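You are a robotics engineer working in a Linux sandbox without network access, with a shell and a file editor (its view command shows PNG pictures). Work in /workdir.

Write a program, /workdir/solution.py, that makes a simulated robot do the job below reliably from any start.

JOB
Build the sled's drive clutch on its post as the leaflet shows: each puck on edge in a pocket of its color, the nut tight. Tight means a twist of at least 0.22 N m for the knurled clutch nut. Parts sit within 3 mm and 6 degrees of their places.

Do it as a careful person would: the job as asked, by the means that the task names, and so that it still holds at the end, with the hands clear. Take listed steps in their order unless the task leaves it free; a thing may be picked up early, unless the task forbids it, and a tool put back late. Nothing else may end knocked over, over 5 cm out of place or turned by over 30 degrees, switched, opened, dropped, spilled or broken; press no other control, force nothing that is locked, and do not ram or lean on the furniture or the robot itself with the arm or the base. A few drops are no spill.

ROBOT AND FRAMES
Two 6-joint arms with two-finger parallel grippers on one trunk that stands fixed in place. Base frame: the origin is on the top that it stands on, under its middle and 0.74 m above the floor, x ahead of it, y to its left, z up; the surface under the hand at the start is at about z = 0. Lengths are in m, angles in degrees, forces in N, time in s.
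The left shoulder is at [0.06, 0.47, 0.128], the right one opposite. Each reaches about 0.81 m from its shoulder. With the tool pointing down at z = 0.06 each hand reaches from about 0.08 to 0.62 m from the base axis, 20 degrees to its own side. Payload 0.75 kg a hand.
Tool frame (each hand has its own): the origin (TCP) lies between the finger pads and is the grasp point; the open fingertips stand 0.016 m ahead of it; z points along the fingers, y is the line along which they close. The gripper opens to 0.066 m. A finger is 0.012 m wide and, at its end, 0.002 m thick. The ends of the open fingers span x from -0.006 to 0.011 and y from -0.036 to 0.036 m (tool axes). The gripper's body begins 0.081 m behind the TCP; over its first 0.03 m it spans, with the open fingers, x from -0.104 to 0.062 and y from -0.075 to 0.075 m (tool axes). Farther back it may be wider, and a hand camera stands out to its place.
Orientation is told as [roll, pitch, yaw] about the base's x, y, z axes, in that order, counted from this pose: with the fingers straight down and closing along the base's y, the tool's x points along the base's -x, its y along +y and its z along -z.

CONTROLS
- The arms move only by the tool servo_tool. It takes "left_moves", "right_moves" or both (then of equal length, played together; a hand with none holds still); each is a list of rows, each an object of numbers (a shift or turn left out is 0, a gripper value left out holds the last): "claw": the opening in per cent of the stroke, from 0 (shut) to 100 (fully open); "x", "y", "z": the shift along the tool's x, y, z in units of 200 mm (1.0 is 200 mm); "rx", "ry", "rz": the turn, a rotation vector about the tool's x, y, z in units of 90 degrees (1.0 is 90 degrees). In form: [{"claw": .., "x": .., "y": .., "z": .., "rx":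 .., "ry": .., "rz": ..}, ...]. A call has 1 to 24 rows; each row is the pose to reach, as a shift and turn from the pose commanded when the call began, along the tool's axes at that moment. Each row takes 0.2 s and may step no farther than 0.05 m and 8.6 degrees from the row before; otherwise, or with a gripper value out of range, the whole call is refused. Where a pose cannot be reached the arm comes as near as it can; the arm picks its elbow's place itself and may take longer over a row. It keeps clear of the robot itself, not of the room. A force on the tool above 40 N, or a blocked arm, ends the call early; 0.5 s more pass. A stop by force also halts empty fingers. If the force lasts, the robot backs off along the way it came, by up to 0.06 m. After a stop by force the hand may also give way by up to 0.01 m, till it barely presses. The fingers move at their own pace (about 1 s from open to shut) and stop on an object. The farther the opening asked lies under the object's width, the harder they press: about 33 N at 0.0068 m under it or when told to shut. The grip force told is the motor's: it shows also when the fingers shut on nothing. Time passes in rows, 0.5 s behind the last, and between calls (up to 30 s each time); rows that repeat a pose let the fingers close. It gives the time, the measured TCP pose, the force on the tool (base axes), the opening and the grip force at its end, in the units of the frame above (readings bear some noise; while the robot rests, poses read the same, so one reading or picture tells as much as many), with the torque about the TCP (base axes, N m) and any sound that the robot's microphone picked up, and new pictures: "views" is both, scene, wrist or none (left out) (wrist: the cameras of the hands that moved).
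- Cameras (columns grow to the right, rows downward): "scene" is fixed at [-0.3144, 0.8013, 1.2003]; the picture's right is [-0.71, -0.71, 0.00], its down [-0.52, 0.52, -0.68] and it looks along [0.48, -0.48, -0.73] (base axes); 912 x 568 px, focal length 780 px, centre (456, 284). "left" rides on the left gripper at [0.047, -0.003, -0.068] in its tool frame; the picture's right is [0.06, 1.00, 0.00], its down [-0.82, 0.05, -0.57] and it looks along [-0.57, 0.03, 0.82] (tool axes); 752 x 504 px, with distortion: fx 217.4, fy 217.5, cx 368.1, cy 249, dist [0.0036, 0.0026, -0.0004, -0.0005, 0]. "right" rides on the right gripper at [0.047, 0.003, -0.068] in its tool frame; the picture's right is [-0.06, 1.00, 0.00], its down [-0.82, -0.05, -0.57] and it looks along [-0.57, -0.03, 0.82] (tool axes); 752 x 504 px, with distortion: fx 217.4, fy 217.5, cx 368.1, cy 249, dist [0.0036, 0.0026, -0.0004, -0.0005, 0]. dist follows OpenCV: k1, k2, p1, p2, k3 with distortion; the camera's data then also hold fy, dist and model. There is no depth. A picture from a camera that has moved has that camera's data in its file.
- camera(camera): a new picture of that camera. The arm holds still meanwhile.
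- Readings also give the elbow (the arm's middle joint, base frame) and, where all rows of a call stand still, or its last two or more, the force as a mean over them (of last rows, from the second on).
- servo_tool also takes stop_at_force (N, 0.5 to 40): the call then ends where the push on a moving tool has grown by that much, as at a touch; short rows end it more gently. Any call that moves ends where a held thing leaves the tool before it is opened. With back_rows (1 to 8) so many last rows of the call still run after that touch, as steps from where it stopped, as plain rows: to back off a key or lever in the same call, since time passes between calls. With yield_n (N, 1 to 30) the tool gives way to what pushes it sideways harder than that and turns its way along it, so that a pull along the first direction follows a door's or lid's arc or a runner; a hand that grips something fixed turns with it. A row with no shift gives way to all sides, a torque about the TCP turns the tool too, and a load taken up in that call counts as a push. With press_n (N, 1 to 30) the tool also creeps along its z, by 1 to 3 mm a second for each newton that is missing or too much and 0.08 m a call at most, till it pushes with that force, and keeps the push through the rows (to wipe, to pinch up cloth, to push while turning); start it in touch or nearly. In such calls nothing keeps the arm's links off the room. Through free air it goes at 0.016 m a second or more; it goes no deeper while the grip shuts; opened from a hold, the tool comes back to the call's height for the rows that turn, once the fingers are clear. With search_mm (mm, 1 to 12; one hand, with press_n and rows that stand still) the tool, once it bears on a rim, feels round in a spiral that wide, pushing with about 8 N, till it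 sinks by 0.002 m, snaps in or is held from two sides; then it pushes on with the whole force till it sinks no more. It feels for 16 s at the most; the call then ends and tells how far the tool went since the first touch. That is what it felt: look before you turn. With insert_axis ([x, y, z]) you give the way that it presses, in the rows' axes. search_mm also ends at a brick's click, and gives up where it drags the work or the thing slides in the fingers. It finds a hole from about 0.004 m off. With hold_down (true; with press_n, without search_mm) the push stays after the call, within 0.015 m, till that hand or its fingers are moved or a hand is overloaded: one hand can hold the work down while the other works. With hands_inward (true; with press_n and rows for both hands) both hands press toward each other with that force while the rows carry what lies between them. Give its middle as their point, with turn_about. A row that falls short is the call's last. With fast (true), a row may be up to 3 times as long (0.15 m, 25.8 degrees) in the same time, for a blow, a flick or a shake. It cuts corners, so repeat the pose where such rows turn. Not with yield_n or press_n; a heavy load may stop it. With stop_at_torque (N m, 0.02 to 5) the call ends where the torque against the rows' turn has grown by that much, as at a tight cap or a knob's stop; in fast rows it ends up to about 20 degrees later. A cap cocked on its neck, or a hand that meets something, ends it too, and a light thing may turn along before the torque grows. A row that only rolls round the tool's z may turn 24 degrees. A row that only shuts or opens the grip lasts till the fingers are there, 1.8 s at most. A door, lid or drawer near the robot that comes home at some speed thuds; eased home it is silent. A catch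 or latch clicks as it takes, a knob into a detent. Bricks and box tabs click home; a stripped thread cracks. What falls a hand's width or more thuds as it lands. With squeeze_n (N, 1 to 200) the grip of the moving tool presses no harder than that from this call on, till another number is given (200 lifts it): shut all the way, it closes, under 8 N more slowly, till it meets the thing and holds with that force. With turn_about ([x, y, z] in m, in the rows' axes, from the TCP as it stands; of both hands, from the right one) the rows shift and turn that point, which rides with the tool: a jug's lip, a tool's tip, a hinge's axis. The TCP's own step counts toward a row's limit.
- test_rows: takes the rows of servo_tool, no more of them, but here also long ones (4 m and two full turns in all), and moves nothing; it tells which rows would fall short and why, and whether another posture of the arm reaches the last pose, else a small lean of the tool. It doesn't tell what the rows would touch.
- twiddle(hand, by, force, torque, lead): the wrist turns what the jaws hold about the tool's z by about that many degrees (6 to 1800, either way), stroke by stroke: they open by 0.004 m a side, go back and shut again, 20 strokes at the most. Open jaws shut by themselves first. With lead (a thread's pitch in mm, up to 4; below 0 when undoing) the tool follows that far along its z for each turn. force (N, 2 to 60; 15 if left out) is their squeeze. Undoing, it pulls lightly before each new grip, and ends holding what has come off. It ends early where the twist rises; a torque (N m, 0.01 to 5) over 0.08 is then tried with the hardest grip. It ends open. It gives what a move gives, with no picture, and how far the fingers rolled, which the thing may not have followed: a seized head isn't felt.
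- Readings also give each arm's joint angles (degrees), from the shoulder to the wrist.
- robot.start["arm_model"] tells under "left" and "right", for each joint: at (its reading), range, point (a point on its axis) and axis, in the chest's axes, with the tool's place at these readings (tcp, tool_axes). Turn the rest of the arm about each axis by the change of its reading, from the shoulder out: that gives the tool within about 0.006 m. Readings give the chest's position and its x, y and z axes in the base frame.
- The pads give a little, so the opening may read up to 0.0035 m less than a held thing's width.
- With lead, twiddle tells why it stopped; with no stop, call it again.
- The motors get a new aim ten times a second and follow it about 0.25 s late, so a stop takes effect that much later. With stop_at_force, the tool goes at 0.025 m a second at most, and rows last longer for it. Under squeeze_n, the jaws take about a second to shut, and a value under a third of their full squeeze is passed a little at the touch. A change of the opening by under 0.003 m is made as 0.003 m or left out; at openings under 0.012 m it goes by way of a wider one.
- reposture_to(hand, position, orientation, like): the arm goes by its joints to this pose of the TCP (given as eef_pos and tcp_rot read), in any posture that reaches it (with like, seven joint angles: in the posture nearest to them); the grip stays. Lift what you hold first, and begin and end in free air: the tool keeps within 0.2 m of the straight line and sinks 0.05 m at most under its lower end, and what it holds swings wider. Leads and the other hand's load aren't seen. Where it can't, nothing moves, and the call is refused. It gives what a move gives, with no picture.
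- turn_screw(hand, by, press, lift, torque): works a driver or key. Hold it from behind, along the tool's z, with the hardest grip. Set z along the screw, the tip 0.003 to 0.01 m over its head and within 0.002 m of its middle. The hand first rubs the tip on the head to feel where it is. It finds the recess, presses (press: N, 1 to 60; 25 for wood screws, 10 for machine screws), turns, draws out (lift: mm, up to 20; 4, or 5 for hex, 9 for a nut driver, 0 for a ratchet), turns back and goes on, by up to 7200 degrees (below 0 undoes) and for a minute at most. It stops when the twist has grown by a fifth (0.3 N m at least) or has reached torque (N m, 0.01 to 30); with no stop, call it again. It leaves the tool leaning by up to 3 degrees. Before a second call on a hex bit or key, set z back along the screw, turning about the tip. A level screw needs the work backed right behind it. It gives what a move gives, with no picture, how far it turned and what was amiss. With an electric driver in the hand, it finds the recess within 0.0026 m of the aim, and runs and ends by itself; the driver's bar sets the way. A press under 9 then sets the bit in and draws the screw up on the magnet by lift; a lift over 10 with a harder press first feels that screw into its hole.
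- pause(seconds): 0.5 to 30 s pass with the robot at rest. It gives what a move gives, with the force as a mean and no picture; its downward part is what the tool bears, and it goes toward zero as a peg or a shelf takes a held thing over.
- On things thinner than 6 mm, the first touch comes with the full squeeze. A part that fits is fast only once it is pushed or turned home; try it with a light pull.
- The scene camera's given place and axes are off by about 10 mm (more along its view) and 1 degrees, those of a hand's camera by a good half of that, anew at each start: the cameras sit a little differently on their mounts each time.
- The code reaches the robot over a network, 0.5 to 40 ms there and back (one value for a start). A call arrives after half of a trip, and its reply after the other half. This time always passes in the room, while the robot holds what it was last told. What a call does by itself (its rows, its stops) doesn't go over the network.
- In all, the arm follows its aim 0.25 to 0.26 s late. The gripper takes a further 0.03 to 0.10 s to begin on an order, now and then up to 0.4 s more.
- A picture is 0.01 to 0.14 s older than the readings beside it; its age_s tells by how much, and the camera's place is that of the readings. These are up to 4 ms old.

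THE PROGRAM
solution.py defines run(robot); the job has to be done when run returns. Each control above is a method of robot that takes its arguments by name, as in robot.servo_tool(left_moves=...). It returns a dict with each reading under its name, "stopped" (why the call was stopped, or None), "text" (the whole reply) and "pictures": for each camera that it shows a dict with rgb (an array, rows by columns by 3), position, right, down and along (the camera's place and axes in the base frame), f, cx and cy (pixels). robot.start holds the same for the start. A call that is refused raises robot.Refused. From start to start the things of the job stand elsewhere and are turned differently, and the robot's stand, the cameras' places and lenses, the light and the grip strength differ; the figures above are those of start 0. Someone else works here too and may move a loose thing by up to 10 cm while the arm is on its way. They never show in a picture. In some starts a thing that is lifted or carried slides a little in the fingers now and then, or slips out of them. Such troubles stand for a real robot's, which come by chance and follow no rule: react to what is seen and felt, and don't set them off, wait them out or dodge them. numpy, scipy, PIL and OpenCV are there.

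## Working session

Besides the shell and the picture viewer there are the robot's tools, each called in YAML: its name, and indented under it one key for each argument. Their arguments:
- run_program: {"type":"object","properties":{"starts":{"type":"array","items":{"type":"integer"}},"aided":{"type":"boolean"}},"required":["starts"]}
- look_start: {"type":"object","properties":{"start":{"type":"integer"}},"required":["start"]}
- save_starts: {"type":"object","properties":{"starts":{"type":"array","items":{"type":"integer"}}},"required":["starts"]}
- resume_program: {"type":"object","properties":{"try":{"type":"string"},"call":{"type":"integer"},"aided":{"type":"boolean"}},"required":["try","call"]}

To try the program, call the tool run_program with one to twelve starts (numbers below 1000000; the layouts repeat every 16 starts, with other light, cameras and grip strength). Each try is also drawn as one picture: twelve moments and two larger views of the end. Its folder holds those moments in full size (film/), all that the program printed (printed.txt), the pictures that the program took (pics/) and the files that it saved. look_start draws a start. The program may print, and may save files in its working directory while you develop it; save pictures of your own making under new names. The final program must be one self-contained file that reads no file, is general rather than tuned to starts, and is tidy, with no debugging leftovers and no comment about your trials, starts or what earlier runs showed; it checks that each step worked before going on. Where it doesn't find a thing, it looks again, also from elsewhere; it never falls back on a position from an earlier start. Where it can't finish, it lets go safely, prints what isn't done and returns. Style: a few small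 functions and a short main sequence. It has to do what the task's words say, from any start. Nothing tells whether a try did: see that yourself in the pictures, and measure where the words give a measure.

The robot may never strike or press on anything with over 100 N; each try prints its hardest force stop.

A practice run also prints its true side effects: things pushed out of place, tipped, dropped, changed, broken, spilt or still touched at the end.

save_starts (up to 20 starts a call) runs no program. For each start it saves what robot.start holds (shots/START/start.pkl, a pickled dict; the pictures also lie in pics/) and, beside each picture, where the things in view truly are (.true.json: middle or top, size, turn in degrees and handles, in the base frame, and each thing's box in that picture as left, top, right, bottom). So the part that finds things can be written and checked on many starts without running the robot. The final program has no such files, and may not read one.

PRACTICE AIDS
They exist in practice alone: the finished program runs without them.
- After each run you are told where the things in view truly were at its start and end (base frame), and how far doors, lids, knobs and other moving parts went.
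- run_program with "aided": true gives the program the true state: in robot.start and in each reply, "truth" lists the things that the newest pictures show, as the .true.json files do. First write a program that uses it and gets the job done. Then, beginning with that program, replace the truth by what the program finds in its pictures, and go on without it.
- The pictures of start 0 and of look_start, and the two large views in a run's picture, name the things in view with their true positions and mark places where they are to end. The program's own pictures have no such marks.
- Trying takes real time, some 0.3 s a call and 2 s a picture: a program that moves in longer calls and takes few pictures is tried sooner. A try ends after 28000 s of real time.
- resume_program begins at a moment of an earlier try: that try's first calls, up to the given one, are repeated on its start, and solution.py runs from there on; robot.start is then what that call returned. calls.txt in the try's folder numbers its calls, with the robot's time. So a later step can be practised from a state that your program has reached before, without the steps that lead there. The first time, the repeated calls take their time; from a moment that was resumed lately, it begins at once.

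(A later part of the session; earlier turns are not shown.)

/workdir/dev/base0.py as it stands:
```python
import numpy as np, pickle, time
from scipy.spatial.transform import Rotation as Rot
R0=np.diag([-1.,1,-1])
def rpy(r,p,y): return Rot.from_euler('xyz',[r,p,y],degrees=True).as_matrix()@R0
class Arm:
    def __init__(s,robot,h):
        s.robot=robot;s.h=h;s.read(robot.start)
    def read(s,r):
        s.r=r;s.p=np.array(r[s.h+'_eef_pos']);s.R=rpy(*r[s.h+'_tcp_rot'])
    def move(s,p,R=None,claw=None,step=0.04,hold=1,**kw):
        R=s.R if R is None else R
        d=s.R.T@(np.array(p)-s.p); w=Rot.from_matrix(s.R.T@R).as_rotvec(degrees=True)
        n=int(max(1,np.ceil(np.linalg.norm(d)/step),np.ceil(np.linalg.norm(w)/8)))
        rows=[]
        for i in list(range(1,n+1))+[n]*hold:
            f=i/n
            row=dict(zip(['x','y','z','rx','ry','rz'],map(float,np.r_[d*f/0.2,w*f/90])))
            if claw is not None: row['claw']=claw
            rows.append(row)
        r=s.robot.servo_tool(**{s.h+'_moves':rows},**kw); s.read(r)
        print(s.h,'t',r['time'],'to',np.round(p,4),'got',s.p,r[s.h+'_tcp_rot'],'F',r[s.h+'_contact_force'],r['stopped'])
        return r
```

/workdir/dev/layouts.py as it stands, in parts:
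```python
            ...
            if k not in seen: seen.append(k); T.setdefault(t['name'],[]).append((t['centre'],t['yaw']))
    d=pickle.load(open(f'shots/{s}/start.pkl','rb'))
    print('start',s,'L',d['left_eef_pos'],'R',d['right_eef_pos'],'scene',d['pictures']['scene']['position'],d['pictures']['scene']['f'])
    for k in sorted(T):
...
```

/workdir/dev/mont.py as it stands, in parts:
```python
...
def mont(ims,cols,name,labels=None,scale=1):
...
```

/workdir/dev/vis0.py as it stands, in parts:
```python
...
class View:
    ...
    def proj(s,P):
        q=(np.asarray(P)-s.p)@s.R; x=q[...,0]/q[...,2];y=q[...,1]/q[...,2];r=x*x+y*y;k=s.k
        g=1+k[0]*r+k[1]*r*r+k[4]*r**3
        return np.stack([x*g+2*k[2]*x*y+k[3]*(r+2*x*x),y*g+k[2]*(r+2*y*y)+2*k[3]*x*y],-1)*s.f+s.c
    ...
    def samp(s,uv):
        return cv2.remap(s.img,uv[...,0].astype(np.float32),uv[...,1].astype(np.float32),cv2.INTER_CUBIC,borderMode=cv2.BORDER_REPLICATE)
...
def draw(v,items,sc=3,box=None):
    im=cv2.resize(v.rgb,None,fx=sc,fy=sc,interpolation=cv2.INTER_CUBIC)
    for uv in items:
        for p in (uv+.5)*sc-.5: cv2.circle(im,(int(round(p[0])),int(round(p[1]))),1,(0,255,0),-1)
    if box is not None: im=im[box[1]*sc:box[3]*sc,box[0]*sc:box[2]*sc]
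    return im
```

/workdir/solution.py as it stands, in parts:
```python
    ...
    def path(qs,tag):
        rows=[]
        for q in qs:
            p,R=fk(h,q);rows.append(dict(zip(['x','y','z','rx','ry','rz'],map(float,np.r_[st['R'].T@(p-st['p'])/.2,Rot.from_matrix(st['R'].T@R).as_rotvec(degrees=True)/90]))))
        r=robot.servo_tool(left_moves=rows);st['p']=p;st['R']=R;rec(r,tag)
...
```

```bash
cd /workdir; python3 -c "
import pickle,numpy as np,glob
np.set_printoptions(precision=2,suppress=True,linewidth=200,floatmode='fixed',sign=' ')
log=pickle.load(open(sorted(glob.glob('runs/*/log.pkl'))[-1],'rb'))
pq=log[0]['q']
for i,l in enumerate(log):
    q=np.degrees(l['q']);c=np.degrees(l['cmd'])
    if l['tag']!='back': print(l['tag'],'dq',np.degrees(l['q']-pq),'b',c-q,(l['p']*1000).round(1))
    pq=l['q']
"
```

```text
start dq [ 0.00  0.00  0.00  0.00  0.00  0.00] b [ 0.26 -2.27  0.21 -0.01 -0.30  0.33] [ 300.40  146.50  205.20]
in dq [ 2.09 -0.03  2.00  1.76  1.42  2.06] b [ 0.16 -0.24  0.21  0.23  0.28  0.28] [ 309.10  169.00  195.90]
same dq [ 0.05 -0.02  0.34  0.05 -0.10  0.05] b [ 0.11 -0.21 -0.12  0.18  0.37  0.22] [ 308.90  170.10  194.40]
same dq [ 0.01  0.07 -0.05 -0.01  0.12  0.01] b [ 0.11 -0.29 -0.08  0.19  0.25  0.21] [ 308.80  170.20  194.20]
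same dq [ 0.02 -0.03  0.08  0.00 -0.05  0.02] b [ 0.09 -0.26 -0.15  0.19  0.30  0.19] [ 308.80  170.40  194.00]
same dq [-0.02  0.04 -0.03  0.06  0.07 -0.02] b [ 0.11 -0.30 -0.12  0.13  0.24  0.21] [ 308.80  170.50  193.90]
same dq [-0.01 -0.04  0.07 -0.00 -0.03 -0.01] b [ 0.12 -0.26 -0.20  0.13  0.27  0.23] [ 308.60  170.60  193.80]
same dq [ 0.05  0.03 -0.02 -0.07  0.05  0.05] b [ 0.08 -0.29 -0.18  0.21  0.22  0.17] [ 308.60  170.70  193.70]
samelong dq [ 0.03 -0.00  0.12  0.05 -0.04 -0.07] b [ 0.05 -0.29 -0.30  0.15  0.26  0.24] [ 308.70  171.20  193.10]
samelong dq [ 0.01  0.06  0.01 -0.01  0.07  0.02] b [ 0.03 -0.35 -0.31  0.16  0.19  0.22] [ 308.60  171.40  192.70]
samelong dq [-0.02  0.04 -0.01  0.06  0.05 -0.02] b [ 0.05 -0.39 -0.30  0.10  0.14  0.24] [ 308.60  171.50  192.50]
samelong dq [ 0.06  0.02  0.04 -0.07  0.01  0.06] b [-0.00 -0.40 -0.33  0.18  0.13  0.18] [ 308.60  171.70  192.20]
creep dq [-0.01 -0.00  0.02  0.01 -0.02  0.09] b [ 0.06 -0.35 -0.30  0.21  0.20  0.14] [ 308.60  171.70  192.10]
creep dq [-0.04  0.01  0.03  0.28 -0.01 -0.05] b [ 0.14 -0.31 -0.29 -0.01  0.26  0.24] [ 309.10  172.20  191.90]
creep dq [ 0.02 -0.00  0.02  0.00 -0.02  0.02] b [ 0.17 -0.26 -0.26  0.04  0.33  0.27] [ 309.20  172.30  191.80]
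creep dq [ 0.12  0.13 -0.08 -0.04  0.38  0.06] b [ 0.10 -0.34 -0.12  0.13  0.01  0.26] [ 309.20  173.40  191.50]
creep dq [ 0.03  0.01  0.00  0.00 -0.02  0.03] b [ 0.12 -0.30 -0.08  0.17  0.07  0.28] [ 309.40  173.50  191.40]
creep dq [ 0.03 -0.02  0.06  0.00 -0.04  0.03] b [ 0.14 -0.23 -0.09  0.22  0.17  0.31] [ 309.50  173.70  191.20]
creep dq [ 0.17 -0.04  0.11 -0.07  0.13  0.19] b [ 0.02 -0.14 -0.15  0.34  0.09  0.17] [ 309.60  175.00  191.00]
creep dq [ 0.09  0.05  0.01  0.09  0.01  0.19] b [-0.02 -0.14 -0.11  0.30  0.14  0.03] [ 310.30  175.60  190.60]
creep dq [-0.00  0.21  0.01  0.29  0.31 -0.08] b [ 0.03 -0.30 -0.08  0.07 -0.12  0.16] [ 310.50  176.90  189.30]
creep dq [ 0.01  0.05 -0.02  0.06  0.05  0.01] b [ 0.08 -0.30 -0.00  0.05 -0.12  0.20] [ 310.70  177.10  189.10]
creep dq [-0.02 -0.00  0.23  0.05 -0.01 -0.01] b [ 0.14 -0.25 -0.19  0.05 -0.06  0.26] [ 310.20  177.80  188.00]
creep dq [ 0.05  0.01  0.00 -0.07  0.04  0.06] b [ 0.14 -0.22 -0.14  0.17 -0.05  0.25] [ 310.20  178.00  187.90]
creep dq [ 0.02  0.00  0.04  0.00 -0.04  0.02] b [ 0.17 -0.17 -0.13  0.22  0.04  0.28] [ 310.30  178.10  187.70]
creep dq [ 0.10 -0.01  0.20  0.00 -0.05  0.10] b [ 0.12 -0.11 -0.28  0.27  0.14  0.23] [ 310.40  179.00  186.80]
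creep dq [ 0.03  0.07  0.10  0.21  0.05  0.13] b [ 0.14 -0.13 -0.33  0.11  0.14  0.15] [ 310.80  180.00  185.90]
creep dq [-0.01  0.05 -0.04  0.06  0.07 -0.01] b [ 0.20 -0.13 -0.24  0.10  0.12  0.20] [ 310.90  180.10  185.80]
creep dq [ 0.10 -0.02 -0.02  0.01  0.03  0.10] b [ 0.15 -0.06 -0.17  0.13  0.14  0.15] [ 311.40  180.60  186.00]
creep dq [ 0.04  0.12  0.02 -0.01 -0.00  0.04] b [ 0.16 -0.13 -0.14  0.19  0.20  0.16] [ 311.60  180.70  185.10]
creep dq [ 0.13  0.03 -0.02 -0.06  0.05  0.14] b [ 0.08 -0.12 -0.07  0.30  0.20  0.07] [ 312.10  181.20  185.00]
creep dq [-0.02  0.04  0.07  0.25  0.21 -0.01] b [ 0.15 -0.10 -0.09  0.09  0.04  0.12] [ 312.10  182.40  184.60]
creep dq [ 0.03  0.14  0.01 -0.01 -0.01  0.03] b [ 0.17 -0.19 -0.05  0.15  0.11  0.14] [ 312.30  182.40  183.60]
creep dq [-0.02 -0.03  0.25  0.05 -0.01 -0.01] b [ 0.24 -0.12 -0.25  0.15  0.17  0.20] [ 311.70  183.20  182.60]
creep dq [ 0.06 -0.00  0.06  0.01 -0.06  0.06] b [ 0.23 -0.06 -0.26  0.19  0.28  0.20] [ 312.00  183.50  182.30]
creep dq [ 0.14  0.03  0.05  0.01  0.05  0.15] b [ 0.14 -0.05 -0.26  0.23  0.27  0.10] [ 312.50  184.40  181.90]
again dq [ 1.86 -0.07  1.16  1.50  1.31  1.95] b [ 0.09 -0.02 -0.04  0.39  0.40 -0.04] [ 313.20  183.30  183.00]
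again dq [ 1.52 -0.08  1.01  1.98  1.68  1.49] b [ 0.37  0.07 -0.10  0.00  0.45  0.28] [ 312.70  183.00  183.40]
again dq [ 1.55 -0.02  1.24  1.79  1.30  1.52] b [ 0.28  0.11 -0.16  0.20  0.44  0.17] [ 312.40  183.20  183.30]
again dq [ 1.68 -0.05  1.23  1.67  1.33  1.66] b [ 0.11  0.10 -0.20  0.25  0.42 -0.01] [ 313.00  184.00  183.10]
again dq [ 1.52  0.10  0.81  1.78  1.61  1.50] b [ 0.27 -0.01  0.07  0.06  0.31  0.16] [ 313.20  183.10  183.70]
again dq [ 1.58 -0.02  1.46  1.74  1.14  1.65] b [ 0.20 -0.09 -0.30  0.21  0.50  0.07] [ 312.70  183.70  181.30]
slow dq [ 1.47  0.08  1.27  1.99  1.54  1.66] b [ 0.30 -0.16 -0.24  0.02  0.27  0.07] [ 312.40  184.00  181.30]
slow dq [ 1.47 -0.03  1.42  1.99  1.23  1.53] b [ 0.27 -0.06 -0.16 -0.03  0.43  0.36] [ 313.20  183.70  182.20]
slow dq [ 1.74 -0.00  1.49  1.73  1.36  1.84] b [ 0.02 -0.12 -0.40  0.15  0.42 -0.01] [ 313.30  185.10  180.70]
slow dq [ 1.64  0.06  1.21  1.64  1.66  1.76] b [ 0.22 -0.04 -0.26  0.17  0.19  0.07] [ 312.10  184.40  182.00]
slow dq [ 1.48  0.00  1.28  1.75  1.66  1.48] b [ 0.24  0.07 -0.52  0.17  0.35  0.10] [ 311.60  184.80  181.40]
slow dq [ 1.59  0.10  1.00  2.00  1.65  1.67] b [ 0.24 -0.02 -0.22 -0.07  0.33  0.03] [ 313.00  184.40  182.30]
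mid dq [ 0.02 -0.00  0.01 -0.19 -0.01 -0.27] b [ 0.02 -0.81 -0.64 -0.04  0.04 -0.00] [ 312.60  184.10  182.20]
mid dq [-0.01  0.01 -0.04 -0.00  0.02 -0.01] b [ 0.03 -0.83 -0.60 -0.04  0.01  0.00] [ 312.60  184.00  182.30]
mid dq [ 0.04 -0.04  0.04 -0.06 -0.08  0.04] b [-0.01 -0.79 -0.65  0.02  0.10 -0.03] [ 312.70  184.00  182.30]
mid dq [ 0.00 -0.00 -0.02  0.00  0.02  0.00] b [-0.01 -0.79 -0.63  0.02  0.08 -0.03] [ 312.70  184.00  182.40]
mid dq [-0.01  0.01 -0.02 -0.00  0.01 -0.01] b [-0.00 -0.80 -0.61  0.02  0.07 -0.03] [ 312.70  183.90  182.40]
mid dq [ 0.00 -0.00 -0.02  0.00  0.02  0.00] b [-0.00 -0.80 -0.59  0.02  0.05 -0.03] [ 312.70  183.90  182.50]
pause dq [-0.03 -0.01  0.01 -0.00 -0.00 -0.03] b [ 0.03 -0.79 -0.61  0.03  0.06  0.00] [ 312.50  183.80  182.50]
pause dq [-0.00 -0.07  0.06  0.01 -0.13 -0.02] b [ 0.03 -0.72 -0.67  0.01  0.19  0.02] [ 312.60  183.70  182.60]
pause dq [ 0.00 -0.00 -0.02  0.00  0.02  0.00] b [ 0.03 -0.72 -0.65  0.01  0.17  0.02] [ 312.60  183.70  182.70]
```

```bash
cd /workdir; cat dev/base0.py > solution.py; cat >> solution.py <<'E'
def run(robot):
    L=Arm(robot,'left');Rr=Arm(robot,'right');log=[]
    def shot(a,tag,c=None):
        r=robot.camera(camera=c or a.h); log.append((tag,{k:v for k,v in L.r.items() if k!='pictures'},r['pictures']))
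    L.move([.22,.02,.25],rpy(0,45,0));
    for c in (100,75,50,25,0,100):
        L.move(L.p,None,claw=c,hold=5);shot(L,'claw%d'%c);print(L.r['left_opening'])
    Rr.move([.25,-.2,.25],rpy(0,0,0))
    L.move([.25,.08,.22],rpy(0,0,0))
    Rr.move([.25,-.15,.27],rpy(0,0,90));Rr.move([.25,-.10,.25],rpy(0,-55,90));shot(Rr,'side')
    L.move([.25,.08,.22],rpy(0,0,-90));shot(Rr,'front')
    L.move([.25,.08,.22],rpy(0,0,-90),claw=25,hold=5);shot(Rr,'front25')
    L.move([.25,.08,.22],rpy(0,0,0));L.move([.25,.08,.22],rpy(0,0,90),claw=100);shot(Rr,'back')
    pickle.dump(log,open('log.pkl','wb'))
E
```

```text
(no output)
```

run_program:
  starts: [5]
  aided: true

```text
start 5: the program ran to its end; ended at 34 s after 25 calls; force stops 0; side effects: none; picture: runs/007_start5/film.png
truly, at the start (base frame, m): bronze bushing middle [0.155, 0.193, 0.011], turned -44.0 degrees; white thrust washer middle [0.465, 0.095, 0.016], turned -90.0 degrees; sliding sheave middle [0.358, 0.525, 0.026], turned -68.0 degrees; black spring seat middle [0.465, 0.02, 0.016], turned -90.0 degrees; black spring seat middle [0.462, -0.058, 0.016], turned -91.0 degrees; yellow clutch spring middle [0.439, 0.226, 0.012], turned 127.0 degrees; red clutch puck middle [0.255, 0.095, 0.019], turned -180.0 degrees; blue clutch puck middle [0.255, -0.001, 0.019], turned -180.0 degrees; red clutch puck middle [0.255, 0.047, 0.019], turned -180.0 degrees; blue clutch puck middle [0.255, -0.097, 0.019], turned -180.0 degrees; red clutch puck middle [0.255, -0.049, 0.019], turned -180.0 degrees; blue clutch puck middle [0.255, -0.145, 0.019], turned -180.0 degrees; stepped steel collar middle [0.152, 0.098, 0.009], turned -87.0 degrees; clutch cover middle [0.56, 0.556, 0.008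], turned -96.0 degrees; steel clutch washer middle [0.465, -0.125, 0.016], turned -90.0 degrees; knurled clutch nut middle [0.263, -0.219, 0.008], turned 129.0 degrees
truly, at the end (base frame, m): bronze bushing middle [0.155, 0.193, 0.011], turned -44.0 degrees; white thrust washer middle [0.465, 0.095, 0.016], turned -90.0 degrees; sliding sheave middle [0.358, 0.525, 0.026], turned -68.0 degrees; black spring seat middle [0.465, 0.02, 0.016], turned -90.0 degrees; black spring seat middle [0.462, -0.058, 0.016], turned -91.0 degrees; yellow clutch spring middle [0.439, 0.226, 0.012], turned 127.0 degrees; red clutch puck middle [0.255, 0.095, 0.019], turned -180.0 degrees; blue clutch puck middle [0.255, -0.001, 0.019], turned -180.0 degrees; red clutch puck middle [0.255, 0.047, 0.019], turned -180.0 degrees; blue clutch puck middle [0.255, -0.097, 0.019], turned -180.0 degrees; red clutch puck middle [0.255, -0.049, 0.019], turned -180.0 degrees; blue clutch puck middle [0.255, -0.145, 0.019], turned -180.0 degrees; stepped steel collar middle [0.152, 0.098, 0.009], turned -87.0 degrees; clutch cover middle [0.56, 0.556, 0.008], turned -96.0 degrees; steel clutch washer middle [0.465, -0.125, 0.016], turned -90.0 degrees; knurled clutch nut middle [0.263, -0.219, 0.008], turned 129.0 degrees
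left t 1.8 to [0.22 0.02 0.25] got [0.2525 0.0593 0.2752] [-2.3, 35.8, 0.1] F [-2.7, 35.1, 0.2] None
left t 3.5 to [0.2525 0.0593 0.2752] got [0.2523 0.059  0.2757] [-2.5, 36.0, -0.1] F [0.0, 30.3, 2.6] None
0.0659
left t 5.5 to [0.2523 0.059  0.2757] got [0.2524 0.0589 0.276 ] [-2.6, 36.0, -0.1] F [4.3, 24.9, 7.9] None
0.05
left t 7.5 to [0.2524 0.0589 0.276 ] got [0.2523 0.0588 0.2762] [-2.7, 36.0, -0.2] F [4.3, 24.8, 7.1] None
0.0329
left t 9.5 to [0.2523 0.0588 0.2762] got [0.2527 0.0579 0.2764] [-2.8, 36.0, -0.1] F [-3.4, 33.3, 1.0] None
0.017
left t 11.4 to [0.2527 0.0579 0.2764] got [0.2525 0.0577 0.2766] [-2.9, 36.1, -0.2] F [6.6, 21.8, 11.9] None
0.0
left t 14.0 to [0.2525 0.0577 0.2766] got [0.2521 0.0577 0.2768] [-3.0, 36.3, -0.3] F [6.2, 21.7, 11.4] None
0.0659
right t 15.8 to [ 0.25 -0.2   0.25] got [ 0.2521 -0.1992  0.247 ] [-0.5, 0.5, 0.0] F [3.3, 5.2, 3.2] None
left t 17.6 to [0.25 0.08 0.22] got [0.2328 0.0677 0.193 ] [3.8, 2.1, -1.6] F [3.9, -8.6, 2.5] None
right t 20.7 to [ 0.25 -0.15  0.27] got [ 0.2466 -0.1549  0.2756] [-0.8, -1.1, 89.8] F [-2.5, -5.8, -4.3] None
right t 22.8 to [ 0.25 -0.1   0.25] got [ 0.2512 -0.0956  0.2424] [1.6, -54.1, 89.2] F [4.5, 5.1, 1.2] None
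left t 26.0 to [0.25 0.08 0.22] got [0.2486 0.0793 0.2189] [0.4, 0.2, -89.9] F [3.0, -6.1, 0.9] None
left t 27.8 to [0.25 0.08 0.22] got [0.2499 0.0802 0.2197] [-0.2, -0.2, -89.9] F [1.9, -4.2, -0.1] None
left t 31.0 to [0.25 0.08 0.22] got [0.2497 0.0815 0.2212] [-0.1, 0.2, -0.6] F [0.3, -2.0, -0.2] None
left t 34.1 to [0.25 0.08 0.22] got [0.251  0.0815 0.2225] [-0.2, 0.1, 90.6] F [0.8, -1.2, -0.6] None
```

```bash
cd /workdir; python3 -c "
import pickle,sys,glob
sys.path.insert(0,'dev');from mont import *
log=pickle.load(open(sorted(glob.glob('runs/*/log.pkl'))[-1],'rb'))
ims=[(255*(list(p.values())[0]['rgb']/255)**.6).astype(np.uint8) for t,a,p in log]
mont([ims[i] for i in (0,2,4)]+[ims[i][::-1,::-1] for i in (6,7,9)],3,'v/a.png',scale=.85)
"
```

```text
(no output)
```

View /workdir/v/a.png

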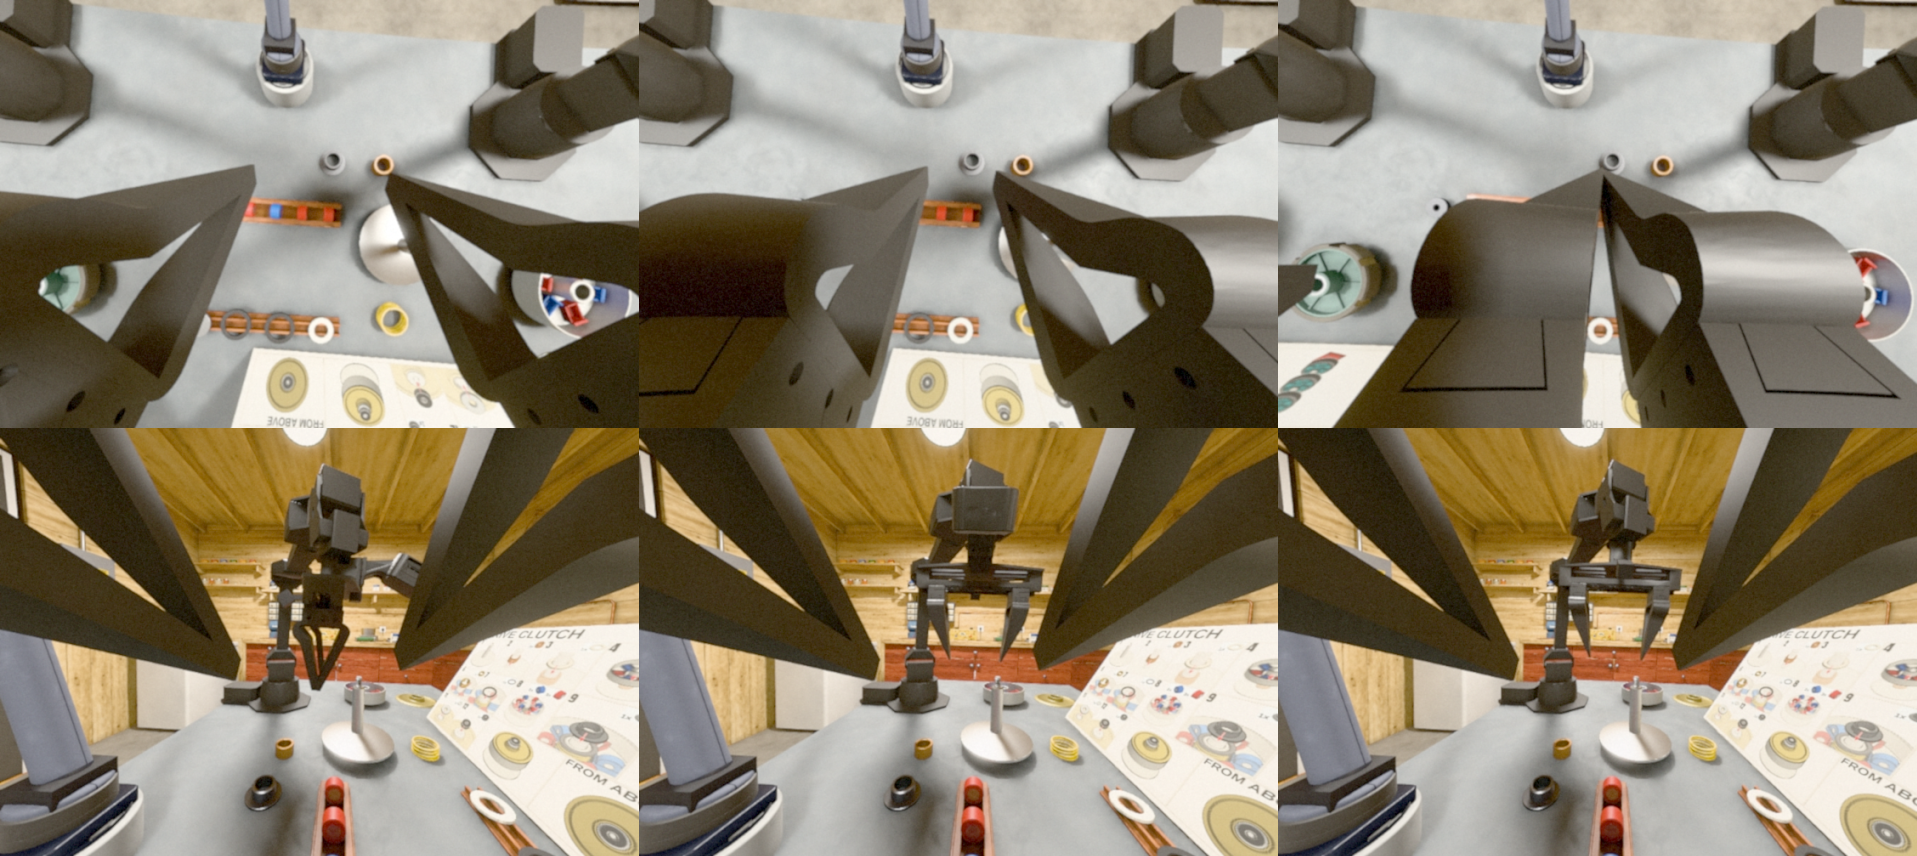

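```bash
cd /workdir; cat > dev/grip.py <<'E'
import pickle,sys,glob
sys.path.insert(0,'dev');from mont import *;from vis0 import *;from kin0 import *
log=pickle.load(open('runs/007_start5/log.pkl','rb'))
out=[]
for i,ax in ((6,0),(7,1),(9,1)):
    t,r,p=log[i];v=View(p['right']);P=np.array(r['left_eef_pos']);R=rpy(*r['left_tcp_rot'])
    g=np.arange(-140,140,.5)/1000;z=np.arange(-240,40,.5)/1000;G,Z=np.meshgrid(g,z)
    Q=P+G[...,None]*R[:,ax]+Z[...,None]*R[:,2]
    if i==6: Q=Q+R[:,1]*-0.033
    im=(255*(v.samp(v.proj(Q)).clip(0,255)/255)**.5).astype(np.uint8)
    for k in range(-140,140,20):
        cv2.line(im,((k+140)*2,0),((k+140)*2,560),(0,255,0) if k else (255,0,0),1) if k%40==0 else 0;cv2.putText(im,str(k),((k+140)*2,10),0,.33,(255,255,255))
    for k in range(-240,40,20):
        cv2.line(im,(0,(k+240)*2),(560,(k+240)*2),(0,255,0) if k else (255,0,0),1) if k%40==0 else 0;cv2.putText(im,str(k),(0,(k+240)*2),0,.33,(255,255,255))
    out.append(im)
mont(out,3,'v/a.png')
ims=[]
for s in range(8):
    d=pickle.load(open(f'shots/{s}/start.pkl','rb'))
    for h in ('left','right'):
        ims.append((255*(d['pictures'][h]['rgb'][185:265,265:485]/255)**.6).astype(np.uint8))
mont(ims,4,'v/b.png',scale=2)
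E
python3 dev/grip.py
```

```text
(no output)
```

View /workdir/v/a.png

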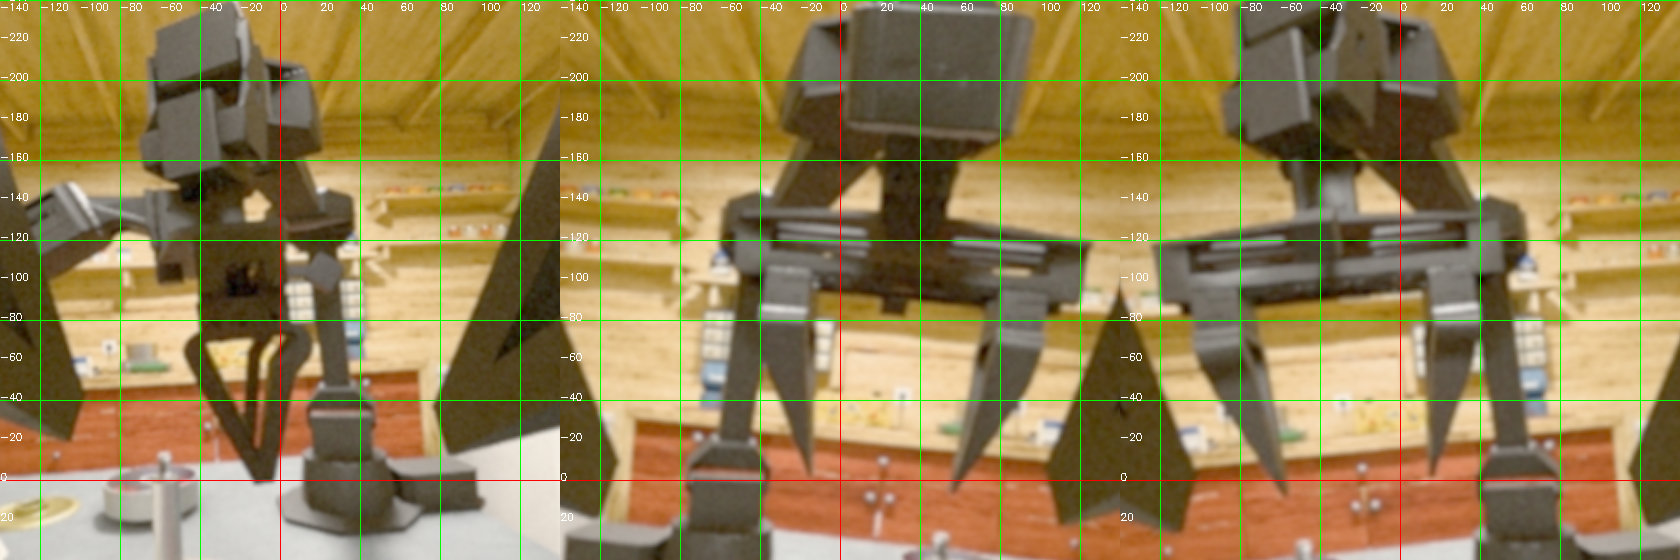

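View /workdir/v/b.png

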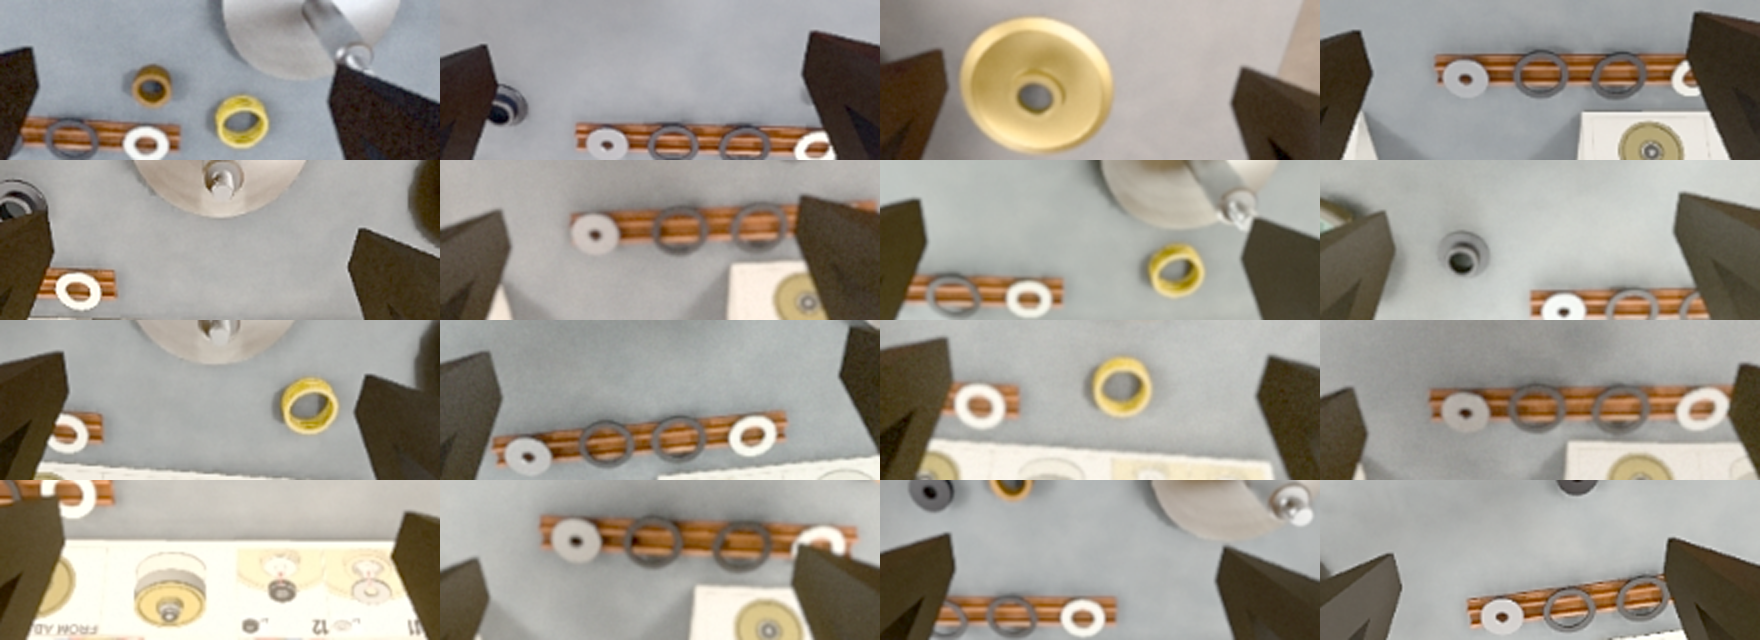

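```bash
cd /workdir
cat > dev/fing.py <<'E'
import pickle,sys,glob
sys.path.insert(0,'dev');from mont import *;from vis0 import *;from kin0 import *
np.set_printoptions(precision=2,suppress=True,linewidth=200)
D=[]
for s in range(16):
    d=pickle.load(open(f'shots/{s}/start.pkl','rb'))
    for h in ('left','right'): D.append((h,d['pictures'][h],d))
log=pickle.load(open('runs/007_start5/log.pkl','rb'))
for t,r,p in log[:4]: D.append(('left',p['left'],r))
V=[];M={'left':[],'right':[]}
for h,pic,r in D:
    v=View(pic);P=np.array(r[h+'_eef_pos']);R=rpy(*r[h+'_tcp_rot']);v.p=R.T@(v.p-P);v.R=R.T@v.R;v.open=r[h+'_opening'];V.append(v);M[h].append(np.r_[v.p*1000,v.R.ravel()])
for h in M: print(h,np.round(np.mean(M[h],0),4).tolist(),np.std(M[h],0).max())
# initial geometry from the averaged picture of start 10
def pts(G,op,n=12):
    A,B,C,Dd=G;t=(np.arange(n)+.5)[:,None]/n;out=[]
    for sgn in (1,-1):
        for a,b in ((A,B),(B,C),(Dd,A)):
            tt=t if a is not A else t[2:-2:2]
            out.append(np.stack([(a+(b-a)*u+[0,op/2,0])*[1,sgn,1] for u in (tt,tt+1e-3)],1))
    return np.vstack(out)
def proj(v,x,P): return v.proj((P-v.p-x[:3])@Rot.from_rotvec(x[3:]).as_matrix()+v.p)
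G=np.array([[.006,0,.016],[-.006,0,.016],[-.014,0.0,-.02],[.018,.011,-.02]])
v=V[20];x=np.r_[.006,0,-.008,0,0,0]
print(proj(v,x,(G+[0,.033,0])*[1,-1,1]),proj(v,x,G+[0,.033,0]))
mont([draw(v,[proj(v,x,pts(G,v.open)[:,0])],3,[190,180,560,380])],1,'v/a.png')
pickle.dump(V,open('dev/fingV.pkl','wb'))
E
python3 dev/fing.py
```

```text
left [46.8745, -2.9278, -67.4715, 0.0605, -0.8165, -0.5742, 0.9982, 0.0496, 0.0346, 0.0002, -0.5752, 0.818] 0.6654840860152167
right [46.9346, 2.8185, -68.0783, -0.06, -0.8168, -0.5738, 0.9982, -0.0489, -0.0348, 0.0004, -0.5748, 0.8183] 0.6334994578989355
[[299.13 214.57]
 [302.07 236.57]
 [280.76 304.28]
 [224.42 229.81]] [[439.55 222.41]
 [433.62 243.47]
 [451.36 311.39]
 [515.68 245.19]]
```

View /workdir/v/a.png

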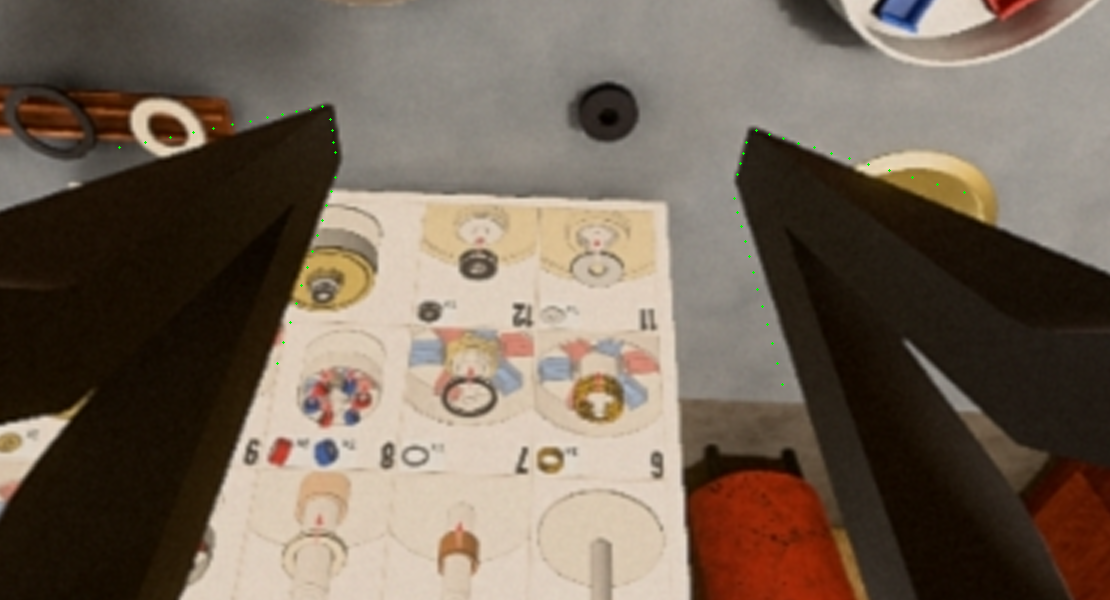

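```bash
cd /workdir; cat > dev/fing2.py <<'E'
import pickle,sys,glob
sys.path.insert(0,'dev');from mont import *;from vis0 import *
np.set_printoptions(precision=2,suppress=True,linewidth=200)
V=pickle.load(open('dev/fingV.pkl','rb'))
def pts(G,op,n=14):
    A,B,C,D=G;t=(np.arange(n)+1)[:,None]/n;out=[]
    for sgn in (1,-1):
        for a,b,tt in ((A,B,t[2:-3:2]),(B,C,t),(A,D,t)):
            out.append(np.stack([(a+(b-a)*u+[0,op/2,0])*[1,sgn,1] for u in (tt,tt+1e-3)],1))
    return np.vstack(out)
def proj(v,x,P): return v.proj((P-v.p-x[:3])@Rot.from_rotvec(x[3:]).as_matrix()+v.p)
def edg(v,x,G,w):
    U=proj(v,x,pts(G,v.open));uv=U[:,0];t=U[:,1]-uv;n=np.c_[t[:,1],-t[:,0]];n/=np.linalg.norm(n,axis=1)[:,None]
    o=np.arange(-w-.5,w+.51,.25);pr=v.samp(uv[:,None]+o[None,:,None]*n[:,None])
    g=np.linalg.norm(pr[:,4:]-pr[:,:-4],axis=2);o=o[2:-2];k=g.argmax(1);ok=(k>0)&(k<len(o)-1)&(g.max(1)>15)
    return uv+n*o[k][:,None],n,ok
G=np.array([[.005,0,.016],[-.005,0,.016],[-.014,0.004,-.02],[.015,.013,-.02]])
def fit1(v,x,G,ws):
    for w in ws:
        uv,n,ok=edg(v,x,G,w);P=pts(G,v.open)[:,0]
        s=least_squares(lambda x:np.r_[((proj(v,x,P)-uv)*n).sum(1)[ok],x[:3]/.03,x[3:]/.03],x,loss='cauchy',f_scale=w/4,x_scale=1e-3);x=s.x
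    return x
x0=np.r_[.006,0,-.008,0,0,0]
v=V[20]
for w in (10,5,2):
    uv,n,ok=edg(v,x0,G,w)
    def un(g): H=G.copy();H[0,0],H[1,0],H[2,1],H[3,1]=g;return H
    G=un(least_squares(lambda g:((proj(v,x0,pts(un(g),v.open)[:,0])-uv)*n).sum(1)[ok],[G[0,0],G[1,0],G[2,1],G[3,1]],loss='cauchy',x_scale=1e-3).x)
print(G*1000)
X=[]
for v in V:
    g=cv2.GaussianBlur(v.img.mean(2),(0,0),1.5);gx=cv2.Sobel(g,-1,1,0)/8;gy=cv2.Sobel(g,-1,0,1)/8
    P=pts(G,v.open);U=v.proj(P);t=U[:,1]-U[:,0];t/=np.linalg.norm(t,axis=1)[:,None];best=(0,0)
    a=np.arange(-12,12.1,.7)/1000
    for dz in np.arange(-20,20.1,1.5)/1000:
        off=np.stack(np.meshgrid(a,a,[dz]),-1).reshape(-1,3)@v.R.T;uv=v.proj(P[None,:,0]-off[:,None]).astype(np.float32)
        S=np.minimum(abs(cv2.remap(gx,uv[...,0],uv[...,1],1)*t[:,1]-cv2.remap(gy,uv[...,0],uv[...,1],1)*t[:,0]),15).mean(1)
        if S.max()>best[0]: best=(S.max(),off[S.argmax()])
    X.append(fit1(v,np.r_[best[1],0,0,0],G,(5,3,2)))
X=np.array(X);X[32:]=X[10]
for it in range(3):
    if it==0:
        for i in range(32,36): X[i]=fit1(V[i],X[i],G,(8,4))
    E=[edg(v,x,G,3 if it==0 else 2) for v,x in zip(V,X)]
    def un(z):
        H=G.copy();H[:,:2]=z[:8].reshape(4,2);Y=z[8:].reshape(-1,6);return H,np.vstack([Y,[Y[10]]*4])
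    def res(z):
        H,Y=un(z)
        return np.concatenate([((proj(v,x,pts(H,v.open)[:,0])-uv)*n).sum(1)[ok] for v,x,(uv,n,ok) in zip(V,Y,E)]+[(Y[:32]/[.04,.04,.04,.06,.06,.06]).ravel()])
    s=least_squares(res,np.r_[G[:,:2].ravel(),X[:32].ravel()],loss='cauchy',f_scale=.4,x_scale=1e-3,max_nfev=15);G,X=un(s.x);print(G*1000,np.median(abs(s.fun)))
Xc=np.array([np.r_[x[:3]@v.R*1000,np.degrees(x[3:]@v.R)] for x,v in zip(X,V)])[:32]
print(Xc[[0,1,2,3,10,11,20,21]],'\nmean',Xc.mean(0),'sd',Xc.std(0),'max',abs(Xc).max(0),'tool mean',X[:32,:3].mean(0)*1000)
mont([draw(V[i],[proj(V[i],X[i],pts(G,V[i].open)[:,0])],2,[210,180,540,320]) for i in (0,3,9,20,33,35)],3,'v/a.png')
E
time python3 dev/fing2.py
```

```text
[[  6.42   0.    16.  ]
 [ -4.09   0.    16.  ]
 [-14.     1.43 -20.  ]
 [ 15.    12.27 -20.  ]]
[[  6.94   0.07  16.  ]
 [ -3.37   0.    16.  ]
 [-15.66   3.25 -20.  ]
 [ 13.76  17.36 -20.  ]] 0.12047108642337558
[[  8.02   0.07  16.  ]
 [ -2.21  -0.05  16.  ]
 [-15.63   3.69 -20.  ]
 [ 14.33  18.26 -20.  ]] 0.10912810346414437
[[  8.07   0.05  16.  ]
 [ -2.15  -0.06  16.  ]
 [-15.75   3.75 -20.  ]
 [ 14.32  18.36 -20.  ]] 0.10737344516969662
[[  4.29   0.41  -2.91   0.05   0.47  -0.01]
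 [  0.11   2.16   2.25   0.01  -0.03  -0.94]
 [ -1.75  -0.44  -5.22  -0.17   0.78   0.05]
 [ -0.75   4.81   5.33  -0.26  -0.03  -0.16]
 [ -5.12   5.83   2.16   0.61   0.59   0.48]
 [ -3.6   -4.68  16.76   0.03   0.09   0.34]
 [ -1.5   -1.37 -12.34  -0.04   0.75   0.1 ]
 [  1.76   2.5    5.39   0.86   0.17   0.53]] 
mean [-1.17  1.37 -2.04  0.2   0.14  0.1 ] sd [2.35 3.76 8.77 0.37 0.49 0.4 ] max [ 6.09  8.35 16.76  0.86  1.15  0.94] tool mean [ 0.05 -1.3  -2.45]
real	0m35.615s
user	0m38.668s
sys	0m1.553s
```

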